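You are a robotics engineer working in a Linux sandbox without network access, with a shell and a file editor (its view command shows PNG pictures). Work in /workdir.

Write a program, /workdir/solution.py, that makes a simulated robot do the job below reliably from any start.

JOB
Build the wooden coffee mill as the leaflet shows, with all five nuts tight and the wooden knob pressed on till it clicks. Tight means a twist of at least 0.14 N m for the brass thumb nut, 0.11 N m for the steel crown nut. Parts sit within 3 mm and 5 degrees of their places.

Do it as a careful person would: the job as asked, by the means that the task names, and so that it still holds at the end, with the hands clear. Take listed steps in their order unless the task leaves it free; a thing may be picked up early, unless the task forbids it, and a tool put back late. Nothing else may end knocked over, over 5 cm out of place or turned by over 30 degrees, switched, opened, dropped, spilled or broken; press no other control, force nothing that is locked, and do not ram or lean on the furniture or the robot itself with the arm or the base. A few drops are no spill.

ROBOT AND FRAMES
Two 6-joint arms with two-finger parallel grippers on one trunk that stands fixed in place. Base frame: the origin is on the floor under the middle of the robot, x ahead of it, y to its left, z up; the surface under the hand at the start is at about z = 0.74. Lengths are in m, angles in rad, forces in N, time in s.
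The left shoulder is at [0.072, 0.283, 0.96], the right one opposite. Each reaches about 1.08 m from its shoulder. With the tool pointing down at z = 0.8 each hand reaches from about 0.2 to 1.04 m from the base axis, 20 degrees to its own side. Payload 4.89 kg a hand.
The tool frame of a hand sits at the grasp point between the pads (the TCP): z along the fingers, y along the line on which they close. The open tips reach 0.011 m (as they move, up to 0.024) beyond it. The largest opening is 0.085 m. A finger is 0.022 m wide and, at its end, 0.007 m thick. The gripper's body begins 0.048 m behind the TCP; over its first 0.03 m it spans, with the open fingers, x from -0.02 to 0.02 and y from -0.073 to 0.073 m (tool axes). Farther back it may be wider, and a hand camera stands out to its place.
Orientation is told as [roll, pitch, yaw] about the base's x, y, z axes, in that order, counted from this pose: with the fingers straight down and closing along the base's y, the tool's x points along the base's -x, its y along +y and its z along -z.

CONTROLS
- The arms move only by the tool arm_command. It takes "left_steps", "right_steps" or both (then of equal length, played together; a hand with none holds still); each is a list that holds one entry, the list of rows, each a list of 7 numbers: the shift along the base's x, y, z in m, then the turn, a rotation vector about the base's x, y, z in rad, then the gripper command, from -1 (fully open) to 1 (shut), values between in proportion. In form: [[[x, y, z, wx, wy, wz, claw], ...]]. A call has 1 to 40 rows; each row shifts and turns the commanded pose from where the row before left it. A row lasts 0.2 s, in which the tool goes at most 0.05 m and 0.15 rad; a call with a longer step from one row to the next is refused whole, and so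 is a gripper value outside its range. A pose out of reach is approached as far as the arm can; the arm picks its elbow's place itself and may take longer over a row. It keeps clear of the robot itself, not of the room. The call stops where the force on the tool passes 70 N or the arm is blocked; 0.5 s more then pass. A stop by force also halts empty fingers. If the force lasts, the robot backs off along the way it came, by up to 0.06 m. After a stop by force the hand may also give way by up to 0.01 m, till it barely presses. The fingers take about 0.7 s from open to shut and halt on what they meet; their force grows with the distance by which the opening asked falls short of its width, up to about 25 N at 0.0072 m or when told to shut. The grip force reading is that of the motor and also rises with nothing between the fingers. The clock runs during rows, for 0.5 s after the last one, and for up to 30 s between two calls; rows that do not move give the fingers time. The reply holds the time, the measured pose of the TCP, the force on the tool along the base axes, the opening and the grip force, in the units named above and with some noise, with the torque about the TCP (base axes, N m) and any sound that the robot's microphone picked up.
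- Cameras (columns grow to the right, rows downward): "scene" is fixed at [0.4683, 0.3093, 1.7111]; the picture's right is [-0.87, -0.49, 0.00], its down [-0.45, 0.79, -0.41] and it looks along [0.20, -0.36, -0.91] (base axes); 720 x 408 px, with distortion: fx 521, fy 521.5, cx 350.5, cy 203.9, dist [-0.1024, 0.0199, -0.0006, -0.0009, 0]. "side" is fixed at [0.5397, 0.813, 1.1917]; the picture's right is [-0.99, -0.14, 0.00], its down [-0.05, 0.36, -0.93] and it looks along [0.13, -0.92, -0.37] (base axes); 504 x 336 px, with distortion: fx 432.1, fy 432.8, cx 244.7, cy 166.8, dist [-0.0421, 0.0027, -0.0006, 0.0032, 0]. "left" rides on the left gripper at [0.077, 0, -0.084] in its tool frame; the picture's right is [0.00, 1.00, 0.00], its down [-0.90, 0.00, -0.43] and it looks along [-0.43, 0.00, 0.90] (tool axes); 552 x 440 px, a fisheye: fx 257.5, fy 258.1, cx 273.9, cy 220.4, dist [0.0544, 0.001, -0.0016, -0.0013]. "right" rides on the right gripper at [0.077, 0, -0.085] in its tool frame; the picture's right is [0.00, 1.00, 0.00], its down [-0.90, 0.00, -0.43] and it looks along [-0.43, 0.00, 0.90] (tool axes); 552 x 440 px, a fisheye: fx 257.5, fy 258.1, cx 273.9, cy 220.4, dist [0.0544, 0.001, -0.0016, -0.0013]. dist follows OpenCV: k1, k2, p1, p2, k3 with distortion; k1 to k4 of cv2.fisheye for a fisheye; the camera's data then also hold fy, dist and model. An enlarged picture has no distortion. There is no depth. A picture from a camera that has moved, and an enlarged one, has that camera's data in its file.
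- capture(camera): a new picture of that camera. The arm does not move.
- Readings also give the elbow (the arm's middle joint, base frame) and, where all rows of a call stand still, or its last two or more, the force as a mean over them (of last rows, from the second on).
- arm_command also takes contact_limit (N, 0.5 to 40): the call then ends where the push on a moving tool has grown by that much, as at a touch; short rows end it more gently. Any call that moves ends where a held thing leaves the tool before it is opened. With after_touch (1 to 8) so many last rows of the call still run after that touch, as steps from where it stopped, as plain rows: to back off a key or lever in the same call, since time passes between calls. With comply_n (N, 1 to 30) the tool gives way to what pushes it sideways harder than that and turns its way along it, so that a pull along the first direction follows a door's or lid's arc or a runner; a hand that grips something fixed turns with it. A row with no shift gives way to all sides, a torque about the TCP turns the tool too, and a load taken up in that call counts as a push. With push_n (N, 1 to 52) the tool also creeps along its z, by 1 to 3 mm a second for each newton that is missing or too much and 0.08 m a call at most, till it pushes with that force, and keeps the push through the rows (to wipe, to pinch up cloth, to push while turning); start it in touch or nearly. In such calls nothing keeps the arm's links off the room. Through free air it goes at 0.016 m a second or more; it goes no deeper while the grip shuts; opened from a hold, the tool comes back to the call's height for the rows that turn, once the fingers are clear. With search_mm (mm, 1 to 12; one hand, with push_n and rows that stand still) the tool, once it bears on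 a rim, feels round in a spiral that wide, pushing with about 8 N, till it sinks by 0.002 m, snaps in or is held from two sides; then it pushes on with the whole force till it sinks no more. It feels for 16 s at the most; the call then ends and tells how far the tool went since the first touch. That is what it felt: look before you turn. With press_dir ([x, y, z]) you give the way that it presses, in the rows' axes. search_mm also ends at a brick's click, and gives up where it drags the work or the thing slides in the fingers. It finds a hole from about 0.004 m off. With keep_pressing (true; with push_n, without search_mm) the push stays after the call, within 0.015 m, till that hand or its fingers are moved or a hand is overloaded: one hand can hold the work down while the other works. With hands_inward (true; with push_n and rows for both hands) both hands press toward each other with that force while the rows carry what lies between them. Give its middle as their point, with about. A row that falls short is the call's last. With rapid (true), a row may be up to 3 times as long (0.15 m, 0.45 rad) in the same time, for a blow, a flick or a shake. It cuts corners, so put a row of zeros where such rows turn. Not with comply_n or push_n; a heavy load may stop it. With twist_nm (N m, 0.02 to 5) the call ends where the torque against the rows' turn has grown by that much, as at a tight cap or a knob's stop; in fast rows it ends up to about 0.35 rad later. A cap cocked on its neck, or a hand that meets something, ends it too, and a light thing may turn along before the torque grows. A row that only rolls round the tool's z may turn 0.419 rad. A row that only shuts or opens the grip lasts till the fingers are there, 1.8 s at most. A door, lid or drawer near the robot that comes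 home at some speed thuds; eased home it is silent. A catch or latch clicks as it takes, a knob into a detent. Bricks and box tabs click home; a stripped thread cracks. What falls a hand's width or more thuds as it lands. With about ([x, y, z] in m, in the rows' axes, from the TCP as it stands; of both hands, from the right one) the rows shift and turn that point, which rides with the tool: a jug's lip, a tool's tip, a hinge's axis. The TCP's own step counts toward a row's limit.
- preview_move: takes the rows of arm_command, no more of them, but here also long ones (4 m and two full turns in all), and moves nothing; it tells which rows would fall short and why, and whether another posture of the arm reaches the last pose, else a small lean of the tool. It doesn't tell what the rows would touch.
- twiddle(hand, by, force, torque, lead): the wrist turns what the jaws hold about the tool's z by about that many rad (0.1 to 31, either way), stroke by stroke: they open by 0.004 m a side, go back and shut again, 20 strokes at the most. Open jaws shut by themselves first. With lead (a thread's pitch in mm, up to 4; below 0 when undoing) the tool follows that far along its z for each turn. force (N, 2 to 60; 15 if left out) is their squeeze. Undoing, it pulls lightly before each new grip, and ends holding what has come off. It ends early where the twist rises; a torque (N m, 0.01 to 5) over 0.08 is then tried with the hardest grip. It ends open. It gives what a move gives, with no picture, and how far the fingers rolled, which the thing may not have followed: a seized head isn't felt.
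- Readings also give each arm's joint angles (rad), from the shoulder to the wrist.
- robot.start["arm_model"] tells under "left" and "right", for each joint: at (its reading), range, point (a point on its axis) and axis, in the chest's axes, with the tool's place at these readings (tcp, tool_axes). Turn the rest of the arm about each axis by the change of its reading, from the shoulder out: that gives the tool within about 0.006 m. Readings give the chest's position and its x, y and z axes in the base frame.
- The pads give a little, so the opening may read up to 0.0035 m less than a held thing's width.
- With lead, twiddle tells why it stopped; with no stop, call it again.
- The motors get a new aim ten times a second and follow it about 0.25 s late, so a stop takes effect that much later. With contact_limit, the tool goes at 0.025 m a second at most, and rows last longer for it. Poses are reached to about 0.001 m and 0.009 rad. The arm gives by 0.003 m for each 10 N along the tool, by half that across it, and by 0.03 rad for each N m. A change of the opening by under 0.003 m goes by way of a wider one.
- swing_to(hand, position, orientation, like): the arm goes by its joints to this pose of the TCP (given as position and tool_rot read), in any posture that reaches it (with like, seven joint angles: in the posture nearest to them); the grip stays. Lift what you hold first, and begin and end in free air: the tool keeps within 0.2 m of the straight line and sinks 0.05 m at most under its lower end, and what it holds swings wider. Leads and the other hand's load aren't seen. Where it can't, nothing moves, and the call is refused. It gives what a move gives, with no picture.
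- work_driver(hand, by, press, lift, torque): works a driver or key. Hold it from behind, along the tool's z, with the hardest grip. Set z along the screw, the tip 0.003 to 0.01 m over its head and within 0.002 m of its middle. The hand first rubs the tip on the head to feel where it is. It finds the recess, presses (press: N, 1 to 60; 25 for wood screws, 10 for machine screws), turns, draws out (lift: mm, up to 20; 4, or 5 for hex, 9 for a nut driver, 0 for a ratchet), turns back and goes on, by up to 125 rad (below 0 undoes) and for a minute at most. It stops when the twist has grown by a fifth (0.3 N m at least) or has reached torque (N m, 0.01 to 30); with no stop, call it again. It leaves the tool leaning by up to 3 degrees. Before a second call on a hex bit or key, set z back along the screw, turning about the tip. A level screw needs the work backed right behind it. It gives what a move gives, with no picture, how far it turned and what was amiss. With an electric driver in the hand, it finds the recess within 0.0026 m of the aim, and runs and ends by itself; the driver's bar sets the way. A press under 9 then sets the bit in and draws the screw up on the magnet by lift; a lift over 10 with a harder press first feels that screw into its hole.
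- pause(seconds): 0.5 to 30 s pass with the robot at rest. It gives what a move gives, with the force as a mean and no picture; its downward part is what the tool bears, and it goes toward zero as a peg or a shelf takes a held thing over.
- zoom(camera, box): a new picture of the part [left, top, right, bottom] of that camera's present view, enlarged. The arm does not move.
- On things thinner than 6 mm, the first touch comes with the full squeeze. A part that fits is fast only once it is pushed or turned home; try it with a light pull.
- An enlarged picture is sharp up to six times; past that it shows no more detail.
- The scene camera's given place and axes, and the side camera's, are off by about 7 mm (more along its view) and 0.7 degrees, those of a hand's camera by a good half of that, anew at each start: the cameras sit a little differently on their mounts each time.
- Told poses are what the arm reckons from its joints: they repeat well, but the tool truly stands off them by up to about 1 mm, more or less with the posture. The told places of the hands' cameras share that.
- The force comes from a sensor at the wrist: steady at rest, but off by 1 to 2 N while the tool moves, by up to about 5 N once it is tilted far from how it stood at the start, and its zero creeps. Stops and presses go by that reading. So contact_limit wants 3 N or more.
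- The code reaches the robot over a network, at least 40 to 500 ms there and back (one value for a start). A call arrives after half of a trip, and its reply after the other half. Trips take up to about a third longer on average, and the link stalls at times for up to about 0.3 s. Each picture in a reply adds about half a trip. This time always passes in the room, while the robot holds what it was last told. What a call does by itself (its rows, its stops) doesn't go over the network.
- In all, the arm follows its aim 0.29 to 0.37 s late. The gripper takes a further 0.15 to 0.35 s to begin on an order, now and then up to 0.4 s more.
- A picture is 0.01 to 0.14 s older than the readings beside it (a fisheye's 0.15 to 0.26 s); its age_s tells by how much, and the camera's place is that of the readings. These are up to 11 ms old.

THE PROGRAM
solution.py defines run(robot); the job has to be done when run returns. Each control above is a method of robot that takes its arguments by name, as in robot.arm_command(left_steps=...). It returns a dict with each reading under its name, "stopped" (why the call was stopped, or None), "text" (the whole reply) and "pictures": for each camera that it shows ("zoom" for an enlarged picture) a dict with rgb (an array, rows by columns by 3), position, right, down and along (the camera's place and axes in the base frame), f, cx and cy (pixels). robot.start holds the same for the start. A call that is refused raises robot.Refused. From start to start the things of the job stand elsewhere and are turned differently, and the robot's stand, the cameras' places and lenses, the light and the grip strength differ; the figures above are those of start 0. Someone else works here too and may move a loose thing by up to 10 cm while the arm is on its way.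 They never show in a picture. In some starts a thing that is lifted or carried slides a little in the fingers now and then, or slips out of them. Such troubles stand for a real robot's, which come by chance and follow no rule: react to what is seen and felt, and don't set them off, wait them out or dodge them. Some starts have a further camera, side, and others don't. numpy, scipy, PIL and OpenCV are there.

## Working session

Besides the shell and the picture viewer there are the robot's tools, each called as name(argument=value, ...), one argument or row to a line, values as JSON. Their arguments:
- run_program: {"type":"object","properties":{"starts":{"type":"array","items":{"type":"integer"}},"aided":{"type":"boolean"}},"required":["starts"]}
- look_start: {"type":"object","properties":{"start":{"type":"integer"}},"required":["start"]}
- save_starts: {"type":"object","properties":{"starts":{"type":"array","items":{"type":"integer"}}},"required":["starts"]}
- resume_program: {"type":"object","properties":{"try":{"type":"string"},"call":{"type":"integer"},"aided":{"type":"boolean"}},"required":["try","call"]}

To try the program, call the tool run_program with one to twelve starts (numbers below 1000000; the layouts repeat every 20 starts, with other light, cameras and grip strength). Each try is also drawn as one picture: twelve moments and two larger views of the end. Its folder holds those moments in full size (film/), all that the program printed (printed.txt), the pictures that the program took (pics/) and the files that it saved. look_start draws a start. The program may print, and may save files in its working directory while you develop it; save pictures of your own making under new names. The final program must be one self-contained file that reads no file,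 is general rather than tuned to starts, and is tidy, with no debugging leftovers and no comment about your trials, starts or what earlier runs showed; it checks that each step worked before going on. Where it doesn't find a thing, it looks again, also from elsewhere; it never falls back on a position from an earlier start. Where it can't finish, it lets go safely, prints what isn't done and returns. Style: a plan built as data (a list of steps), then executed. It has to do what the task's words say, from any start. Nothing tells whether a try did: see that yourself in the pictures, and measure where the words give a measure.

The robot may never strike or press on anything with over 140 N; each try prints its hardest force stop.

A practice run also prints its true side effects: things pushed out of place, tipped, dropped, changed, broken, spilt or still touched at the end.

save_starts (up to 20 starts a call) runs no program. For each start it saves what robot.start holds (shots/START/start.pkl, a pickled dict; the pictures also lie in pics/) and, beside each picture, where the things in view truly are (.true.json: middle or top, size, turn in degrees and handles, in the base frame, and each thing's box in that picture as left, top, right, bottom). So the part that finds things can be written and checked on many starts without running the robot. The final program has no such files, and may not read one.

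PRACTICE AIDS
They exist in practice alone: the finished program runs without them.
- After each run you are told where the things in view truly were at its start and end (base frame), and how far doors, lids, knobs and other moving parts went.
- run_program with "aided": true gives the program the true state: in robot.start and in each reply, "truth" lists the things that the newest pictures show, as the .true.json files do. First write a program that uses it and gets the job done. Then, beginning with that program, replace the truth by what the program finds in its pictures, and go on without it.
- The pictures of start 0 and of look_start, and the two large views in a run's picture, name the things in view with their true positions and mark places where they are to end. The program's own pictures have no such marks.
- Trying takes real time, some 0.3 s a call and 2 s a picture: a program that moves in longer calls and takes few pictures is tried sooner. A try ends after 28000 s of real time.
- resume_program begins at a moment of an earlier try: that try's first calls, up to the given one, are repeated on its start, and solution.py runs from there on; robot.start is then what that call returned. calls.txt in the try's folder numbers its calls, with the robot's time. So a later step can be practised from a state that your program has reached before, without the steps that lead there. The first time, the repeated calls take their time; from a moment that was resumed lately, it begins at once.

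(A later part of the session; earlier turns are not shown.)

View /workdir/my/m.png

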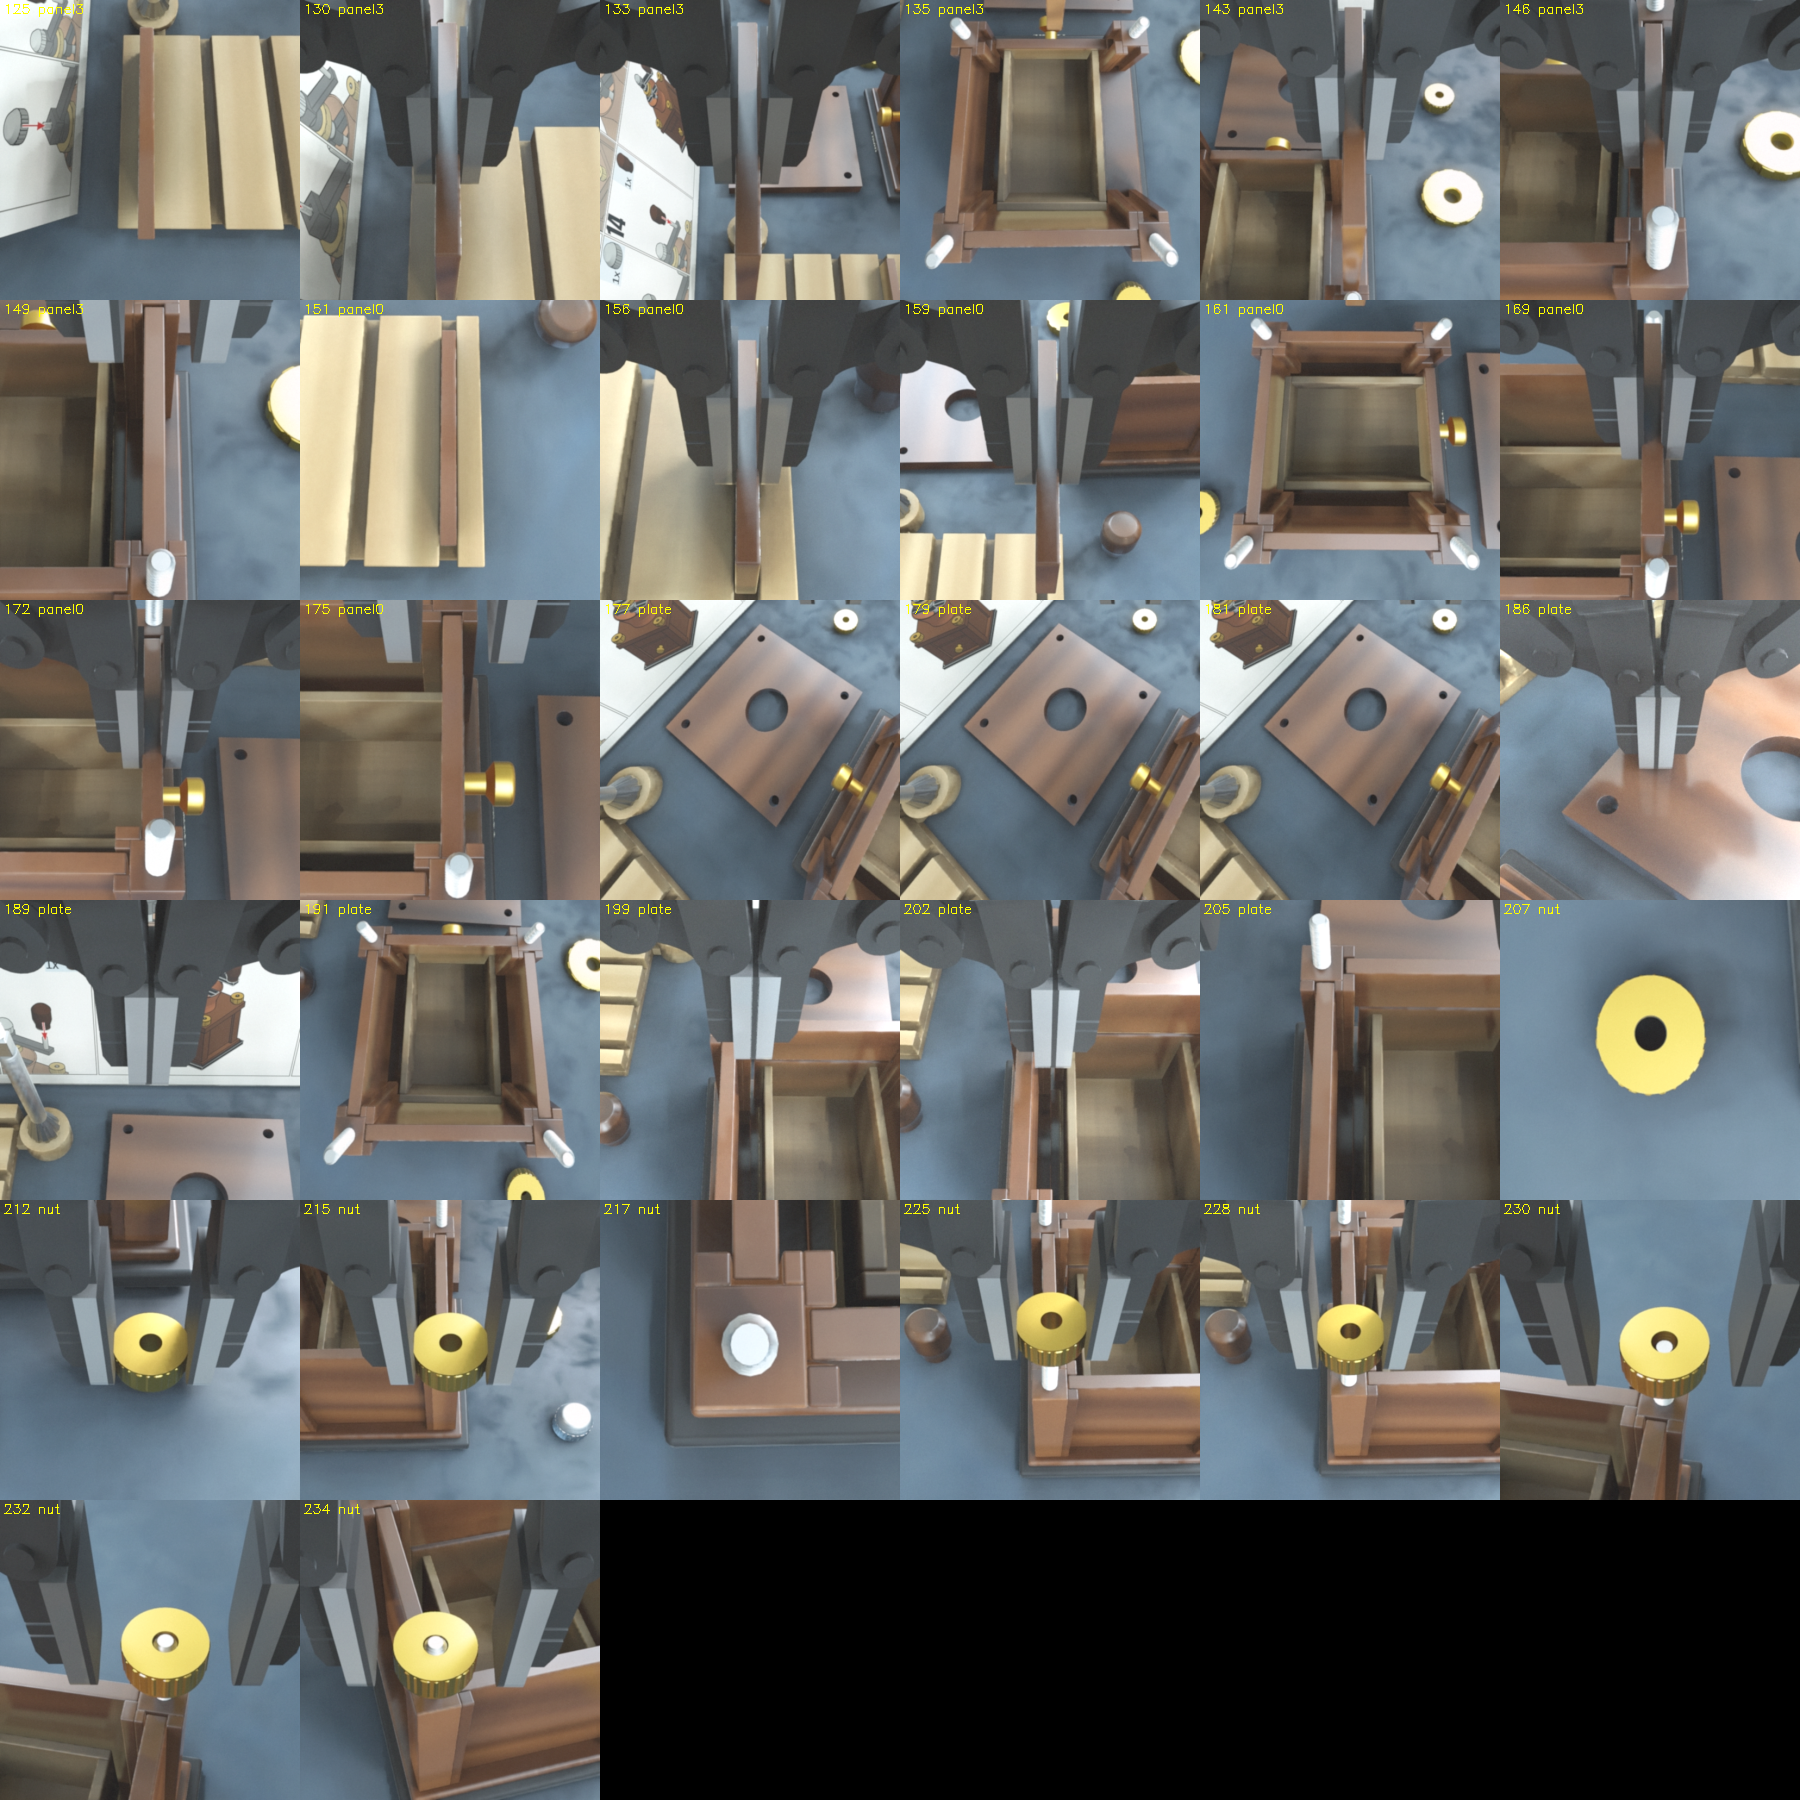

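```bash
cd /workdir && ls dev runs && cat dev/build.sh dev/p0_head.py dev/p1_vision.py dev/p2_hand.py
```

```text
dev:
F0.pkl
build.sh
cal0.pkl
cal_an.py
cand0.pkl
cand10.pkl
dbg.py
geo1.py
geo2.py
geo3.py
geo4.py
lg.sh
lib0.py
mont.py
p0_head.py
p1_vision.py
p2_hand.py
p3_parts.py
p4_search.py
sh.py
t.py
t_survey.py
tools.py
truth.py
x1.py
x2.py
x3.py
x_common.py

runs:
002_start0
003_start0
004_start0
005_start0
006_start0
007_start0
008_start0
008_start10
008_start8
009_start1
009_start11
009_start12
009_start13
009_start14
009_start2
009_start3
009_start4
009_start5
009_start6
009_start7
009_start9
010_start15
010_start16
010_start17
010_start18
010_start19
011_start0
012_start0
013_start0
#!/bin/bash
cd /workdir; cat dev/p[0-9]_*.py > solution.py; for f in "$@"; do cat dev/$f.py >> solution.py; done; python3 -m py_compile solution.py && wc -l solution.py
import functools
import math
import operator

import cv2
import numpy as np
from scipy import fft
from scipy.optimize import least_squares
from scipy.spatial.transform import Rotation

FAINT_EDGE = 0.06
TABLE = 0.74
YAW_MIDDLE = 0.35
# ---------------------------------------------------------------- geometry

UP = np.array([0.0, 0.0, 1.0])


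def rot_z(angle):
    c, s = math.cos(angle), math.sin(angle)
    return np.array([[c, -s, 0.0], [s, c, 0.0], [0.0, 0.0, 1.0]])


def rot_vec(vector):
    return Rotation.from_rotvec(vector).as_matrix()


def wrap(angle, period=2 * math.pi):
    return (angle + period / 2) % period - period / 2


def flat(vector):
    """The length of a vector as seen from above."""
    return math.hypot(vector[0], vector[1])


class Pose:
    """A rigid placement: a point p and a rotation R."""

    def __init__(self, p=(0.0, 0.0, 0.0), R=None):
        self.p = np.array(p, float)
        self.R = np.eye(3) if R is None else np.array(R, float)

    @staticmethod
    def level(p, yaw=0.0):
        return Pose(p, rot_z(yaw))

    def __mul__(self, other):
        return Pose(self.p + self.R @ other.p, self.R @ other.R)

    def __call__(self, points):
        return np.asarray(points, float) @ self.R.T + self.p

    def inverse(self):
        return Pose(-self.R.T @ self.p, self.R.T)

    def shifted(self, x=0.0, y=0.0, z=0.0):
        """The same pose, moved along the base axes."""
        return Pose(self.p + (x, y, z), self.R)

    def nudged(self, twist):
        """The pose moved by twist[:3] and turned about its own point by twist[3:]."""
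        return Pose(self.p + twist[:3], rot_vec(twist[3:]) @ self.R)

    @property
    def yaw(self):
        return math.atan2(self.R[1, 0] - self.R[0, 1], self.R[0, 0] + self.R[1, 1])

    @property
    def tilt(self):
        return math.acos(min(1.0, self.R[2, 2]))


# ---------------------------------------------------------------- outlines

class Outline:
    """Edges of a part as sample points with their tangents, in the part's own axes."""

    def __init__(self, points, tangents):
        self.points, self.tangents = np.asarray(points, float), np.asarray(tangents, float)

    def __add__(self, other):
        return Outline(np.vstack([self.points, other.points]), np.vstack([self.tangents, other.tangents]))

    def __len__(self):
        return len(self.points)

    def placed(self, pose):
        return Outline(pose(self.points), self.tangents @ pose.R.T)

    def only(self, keep):
        return Outline(self.points[keep], self.tangents[keep])


def circle(radius, z, x=0.0, y=0.0, count=None):
    a = np.linspace(0, 2 * math.pi, count or int(np.clip(radius * 5000, 24, 96)), endpoint=False)
    return Outline(np.c_[x + radius * np.cos(a), y + radius * np.sin(a), np.full(len(a), z)],
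                   np.c_[-np.sin(a), np.cos(a), np.zeros(len(a))])


def line(a, b, spacing=0.0015):
    a, b = np.array(a, float), np.array(b, float)
    length = np.linalg.norm(b - a)
    count = max(3, int(length / spacing))
    s = (np.arange(count)[:, None] + 1.0) / (count + 1)
    return Outline(a + s * (b - a), np.tile((b - a) / length, (count, 1)))


def joined(outlines):
    return functools.reduce(operator.add, outlines)


def rectangle(x0, x1, y0, y1, z, spacing=0.0015):
    corners = [(x0, y0, z), (x1, y0, z), (x1, y1, z), (x0, y1, z)]
    return joined(line(corners[k - 1], corners[k], spacing) for k in range(4))


# ---------------------------------------------------------------- pictures

def sample(image, uv):
    """Bilinear samples of an image at pixel places uv (..., 2); zero outside of it."""
    places = np.asarray(uv, np.float32).reshape(-1, 2)
    count = len(places)
    padded = np.zeros((-(-count // 1024) * 1024, 2), np.float32)
    padded[:count] = places
    values = cv2.remap(image, padded.reshape(-1, 1024, 2), None, cv2.INTER_LINEAR)
    return values.reshape(len(padded), -1)[:count].reshape(uv.shape[:-1] + image.shape[2:])


def doubled_angles(gx, gy):
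    """Edge direction as a doubled angle, from the slopes of the colours; its length nears one at any distinct edge."""
    xx, yy, xy = (gx * gx).sum(2), (gy * gy).sum(2), (gx * gy).sum(2)
    return np.dstack([xx - yy, 2 * xy]) / (xx + yy + FAINT_EDGE ** 2)[..., None]


def camera_pose(picture):
    axes = np.array([picture["right"], picture["down"], picture["along"]], float).T
    return Pose(picture["position"], Rotation.from_matrix(axes).as_matrix())


class View:
    """An enlarged (undistorted) picture of a hand's camera, and where that hand stood."""

    def __init__(self, picture, hand_pose, mount):
        self.rgb = np.ascontiguousarray(picture["rgb"], np.uint8)
        self.f, self.centre = float(picture["f"]), np.array([picture["cx"], picture["cy"]], float)
        self.hand_pose, self.camera = hand_pose, hand_pose * mount
        self._gradients, self._fields = {}, {}

    def project(self, points):
        local = (np.asarray(points, float) - self.camera.p) @ self.camera.R
        return local[..., :2] / np.maximum(local[..., 2:], 1e-3) * self.f + self.centre

    def scale(self, point):
        """Pixels per metre at a point."""
        return self.f / max(0.02, (point - self.camera.p) @ self.camera.R[:, 2])

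    def inside(self, uv, margin=3):
        rows, columns = self.rgb.shape[:2]
        return ((uv[..., 0] > margin) & (uv[..., 0] < columns - 1 - margin)
                & (uv[..., 1] > margin) & (uv[..., 1] < rows - 1 - margin))

    def colours(self, points):
        return sample(self.rgb, self.project(points)).astype(float)

    def logarithm(self):
        return np.log(self.rgb.astype(np.float32) + 25.0)

    def tint(self):
        """For each pixel, how much warmer its colour is than the table, which is the coldest thing around."""
        image = np.log(cv2.GaussianBlur(self.rgb.astype(np.float32), (0, 0), 1.5) + 10.0)
        warmth = image[..., 0] - 0.3 * image[..., 1] - 0.7 * image[..., 2]
        return warmth - np.percentile(warmth[::4, ::4], 15)

    def gradients(self, blur):
        """Slopes of the logarithmic colours along columns and rows, scaled to the height of a step."""
        blur = round(blur, 1)
        if blur not in self._gradients:
            image = cv2.GaussianBlur(self.logarithm(), (0, 0), blur)
            gain = 2.5 * math.hypot(blur, 1.0) / 8
            self._gradients[blur] = (cv2.Sobel(image, cv2.CV_32F, 1, 0) * gain, cv2.Sobel(image, cv2.CV_32F, 0, 1) * gain)
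        return self._gradients[blur]

    def field(self, blur):
        blur = round(blur, 1)
        if blur not in self._fields:
            self._fields[blur] = doubled_angles(*self.gradients(blur))
        return self._fields[blur]

    def edge_places(self, outline):
        """Pixel places and unit normals of an outline that is given in the base frame."""
        uv = self.project(outline.points)
        along = self.project(outline.points + 1e-4 * outline.tangents) - uv
        along /= np.linalg.norm(along, axis=-1, keepdims=True) + 1e-12
        return uv, np.stack([along[..., 1], -along[..., 0]], -1)

    def agreement(self, outline, blur):
        """For each sample, how well the picture shows an edge of that direction there (-1 to 1)."""
        uv, n = self.edge_places(outline)
        field = sample(self.field(blur), uv)
        return field[..., 0] * (n[..., 0] ** 2 - n[..., 1] ** 2) + field[..., 1] * 2 * n[..., 0] * n[..., 1]

    def nearest_edges(self, outline, reach):
        """For each sample: the pixel of the best edge within reach (m), the normal, and a weight."""
        uv, n = self.edge_places(outline)
        half = max(2.5, reach * self.scale(outline.points.mean(0)))
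        steps = np.linspace(-half, half, 25)
        places = uv[:, None] + steps[None, :, None] * n[:, None]
        gx, gy = (sample(g, places) for g in self.gradients(float(np.clip(round(half / 5), 1.0, 3.0))))
        nx, ny = n[:, None, :1], n[:, None, 1:]
        across = np.linalg.norm(gx * nx + gy * ny, axis=2)
        strength = np.maximum(across - 0.7 * np.linalg.norm(gx * ny - gy * nx, axis=2), 0)
        middle = across[:, 1:-1]
        is_peak = (middle >= across[:, :-2]) & (middle > across[:, 2:])
        merit = np.sqrt(strength[:, 1:-1]) * is_peak * np.exp(-0.8 * (steps[1:-1] / half) ** 2)
        k = merit.argmax(1) + 1
        rows = np.arange(len(k))
        before, peak, after = across[rows, k - 1], across[rows, k], across[rows, k + 1]
        offset = steps[k] + (steps[1] - steps[0]) * np.clip(0.5 * (before - after) / (before - 2 * peak + after - 1e-9), -1, 1)
        weight = strength[rows, k] ** 2 / (strength[rows, k] ** 2 + FAINT_EDGE ** 2)
        return uv + offset[:, None] * n, n, weight * (merit.max(1) > 0) * self.inside(uv, half)


def fit_outline(views, outline, pose, freedom, reaches=(0.0012, 0.0007, 0.0004, 0.0004)):
    """Draws an outline onto the edges of the views. freedom: the usual error of x, y, z and the three turns."""
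    freedom = np.asarray(freedom, float)
    free = np.flatnonzero(freedom)
    moved = np.zeros(6)
    for reach in reaches:
        found = [(view, *view.nearest_edges(outline.placed(pose), reach)) for view in views]

        def misses(trial):
            return np.concatenate([((view.project(trial(outline.points)) - uv) * n).sum(1) / view.scale(pose.p)
                                   for view, uv, n, _ in found])

        weights = np.concatenate([entry[3] for entry in found])
        for _ in range(4):
            miss = misses(pose)
            slopes = np.array([(misses(pose.nudged(np.eye(6)[k] * 1e-5)) - miss) / 1e-5 for k in free]).T
            w = weights / (1 + (miss / (0.35 * reach)) ** 2) / (0.0006 ** 2)
            prior = 1 / freedom[free] ** 2
            step = np.zeros(6)
            step[free] = -np.linalg.solve(slopes.T @ (slopes * w[:, None]) + np.diag(prior),
                                          slopes.T @ (w * miss) + prior * moved[free])
            pose, moved = pose.nudged(step), moved + step
    support = float(np.mean(weights * (np.abs(misses(pose)) < 0.00035)))
    return pose, support


# ---------------------------------------------------------------- the hands

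def fisheye_pixels(lens, local):
    """Where points, given in the camera's axes, lie in its plain picture."""
    radius = np.hypot(local[:, 0], local[:, 1]) + 1e-9
    angle = np.arctan2(radius, local[:, 2])
    bent = angle * (1 + sum(k * angle ** (2 * i + 2) for i, k in enumerate(lens["dist"])))
    return local[:, :2] * (bent / radius)[:, None] * (lens["f"], lens["fy"]) + (lens["cx"], lens["cy"])


class Hand:
    """One arm with its gripper and camera. Its pose has x away from the camera, y along the grip and z up the wrist."""

    def __init__(self, robot, side):
        self.robot, self.side = robot, side
        self.sign = 1 if side == "left" else -1
        self.claw, self.yaw = -1.0, 0.0
        self.read(robot.start)
        self.aim = self.pose
        self.lens = robot.start["pictures"][side]
        self.mount = self.pose.inverse() * camera_pose(self.lens)

    def read(self, reply):
        side = self.side
        self.reply = reply
        self.pose = Pose(reply[side + "_position"], Rotation.from_euler("xyz", reply[side + "_tool_rot"]).as_matrix())
        self.yaw += wrap(self.pose.yaw - self.yaw)
        self.opening = reply[side + "_opening"]
        self.force = np.array(reply.get(side + "_mean force", reply[side + "_contact_force"]), float)
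        return reply

    def send(self, rows, **options):
        """Plays rows of [shift, turn] with the present claw; a stop ends them."""
        for first in range(0, len(rows), 40):
            part = [[float(value) for value in row] + [self.claw] for row in rows[first:first + 40]]
            self.yaw += 0.5 * sum(row[5] for row in part)
            reply = self.read(self.robot.arm_command(**{self.side + "_steps": [part]}, **options))
            for row in part:
                self.aim = self.aim.nudged(np.array(row[:6]))
            if reply["stopped"] or "push_n" in options or "comply_n" in options:
                self.aim = self.pose
                break
        return reply

    def rows_through(self, poses, speed=0.045):
        """Eased rows through the poses. Turns about the vertical never pass the wrist's stop."""
        rows, here = [], self.aim
        yaw = self.yaw + wrap(here.yaw - self.yaw)
        for pose in poses:
            goal_yaw = wrap(pose.yaw + self.sign * YAW_MIDDLE) - self.sign * YAW_MIDDLE
            lean = [Rotation.from_matrix(rot_z(-a) @ p.R).as_rotvec() for a, p in ((yaw, here), (goal_yaw, pose))]
            turn = abs(goal_yaw - yaw) + np.linalg.norm(lean[1] - lean[0])
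            length = max(np.linalg.norm(pose.p - here.p) / speed, turn / 0.14)
            weights = np.ones(max(1, math.ceil(length)))
            if length > 0.6:
                weights = np.r_[0.5, np.ones(max(0, math.ceil(length) - 1)), 0.5]
            last = here
            for s in np.cumsum(weights) / weights.sum():
                step = Pose(here.p + s * (pose.p - here.p),
                            rot_z(yaw + s * (goal_yaw - yaw)) @ rot_vec(lean[0] + s * (lean[1] - lean[0])))
                rows.append(np.r_[step.p - last.p, Rotation.from_matrix(step.R @ last.R.T).as_rotvec()])
                last = step
            here, yaw = pose, goal_yaw
        return rows

    def move(self, *poses, speed=0.045, rest=1, **options):
        return self.send(self.rows_through(poses, speed) + [np.zeros(6)] * rest, **options)

    def camera_at(self, point, yaw=0.0, pitch=0.0):
        """The hand's pose that brings its camera to a point."""
        R = rot_z(yaw) @ rot_vec([0.0, pitch, 0.0])
        return Pose(np.asarray(point, float) - R @ self.mount.p, R)

    def look(self, points):
        """An enlarged picture that holds the points."""
        uv = fisheye_pixels(self.lens, (self.pose * self.mount).inverse()(np.asarray(points, float)))
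        rows, columns = self.lens["rgb"].shape[:2]
        low = np.clip(np.floor(uv.min(0)), 0, (columns - 25, rows - 25))
        high = np.clip(np.ceil(uv.max(0)), low + 24, (columns - 1, rows - 1))
        reply = self.robot.zoom(camera=self.side, box=[int(v) for v in (*low, *high)])
        return View(reply["pictures"]["zoom"], self.pose, self.mount)
```

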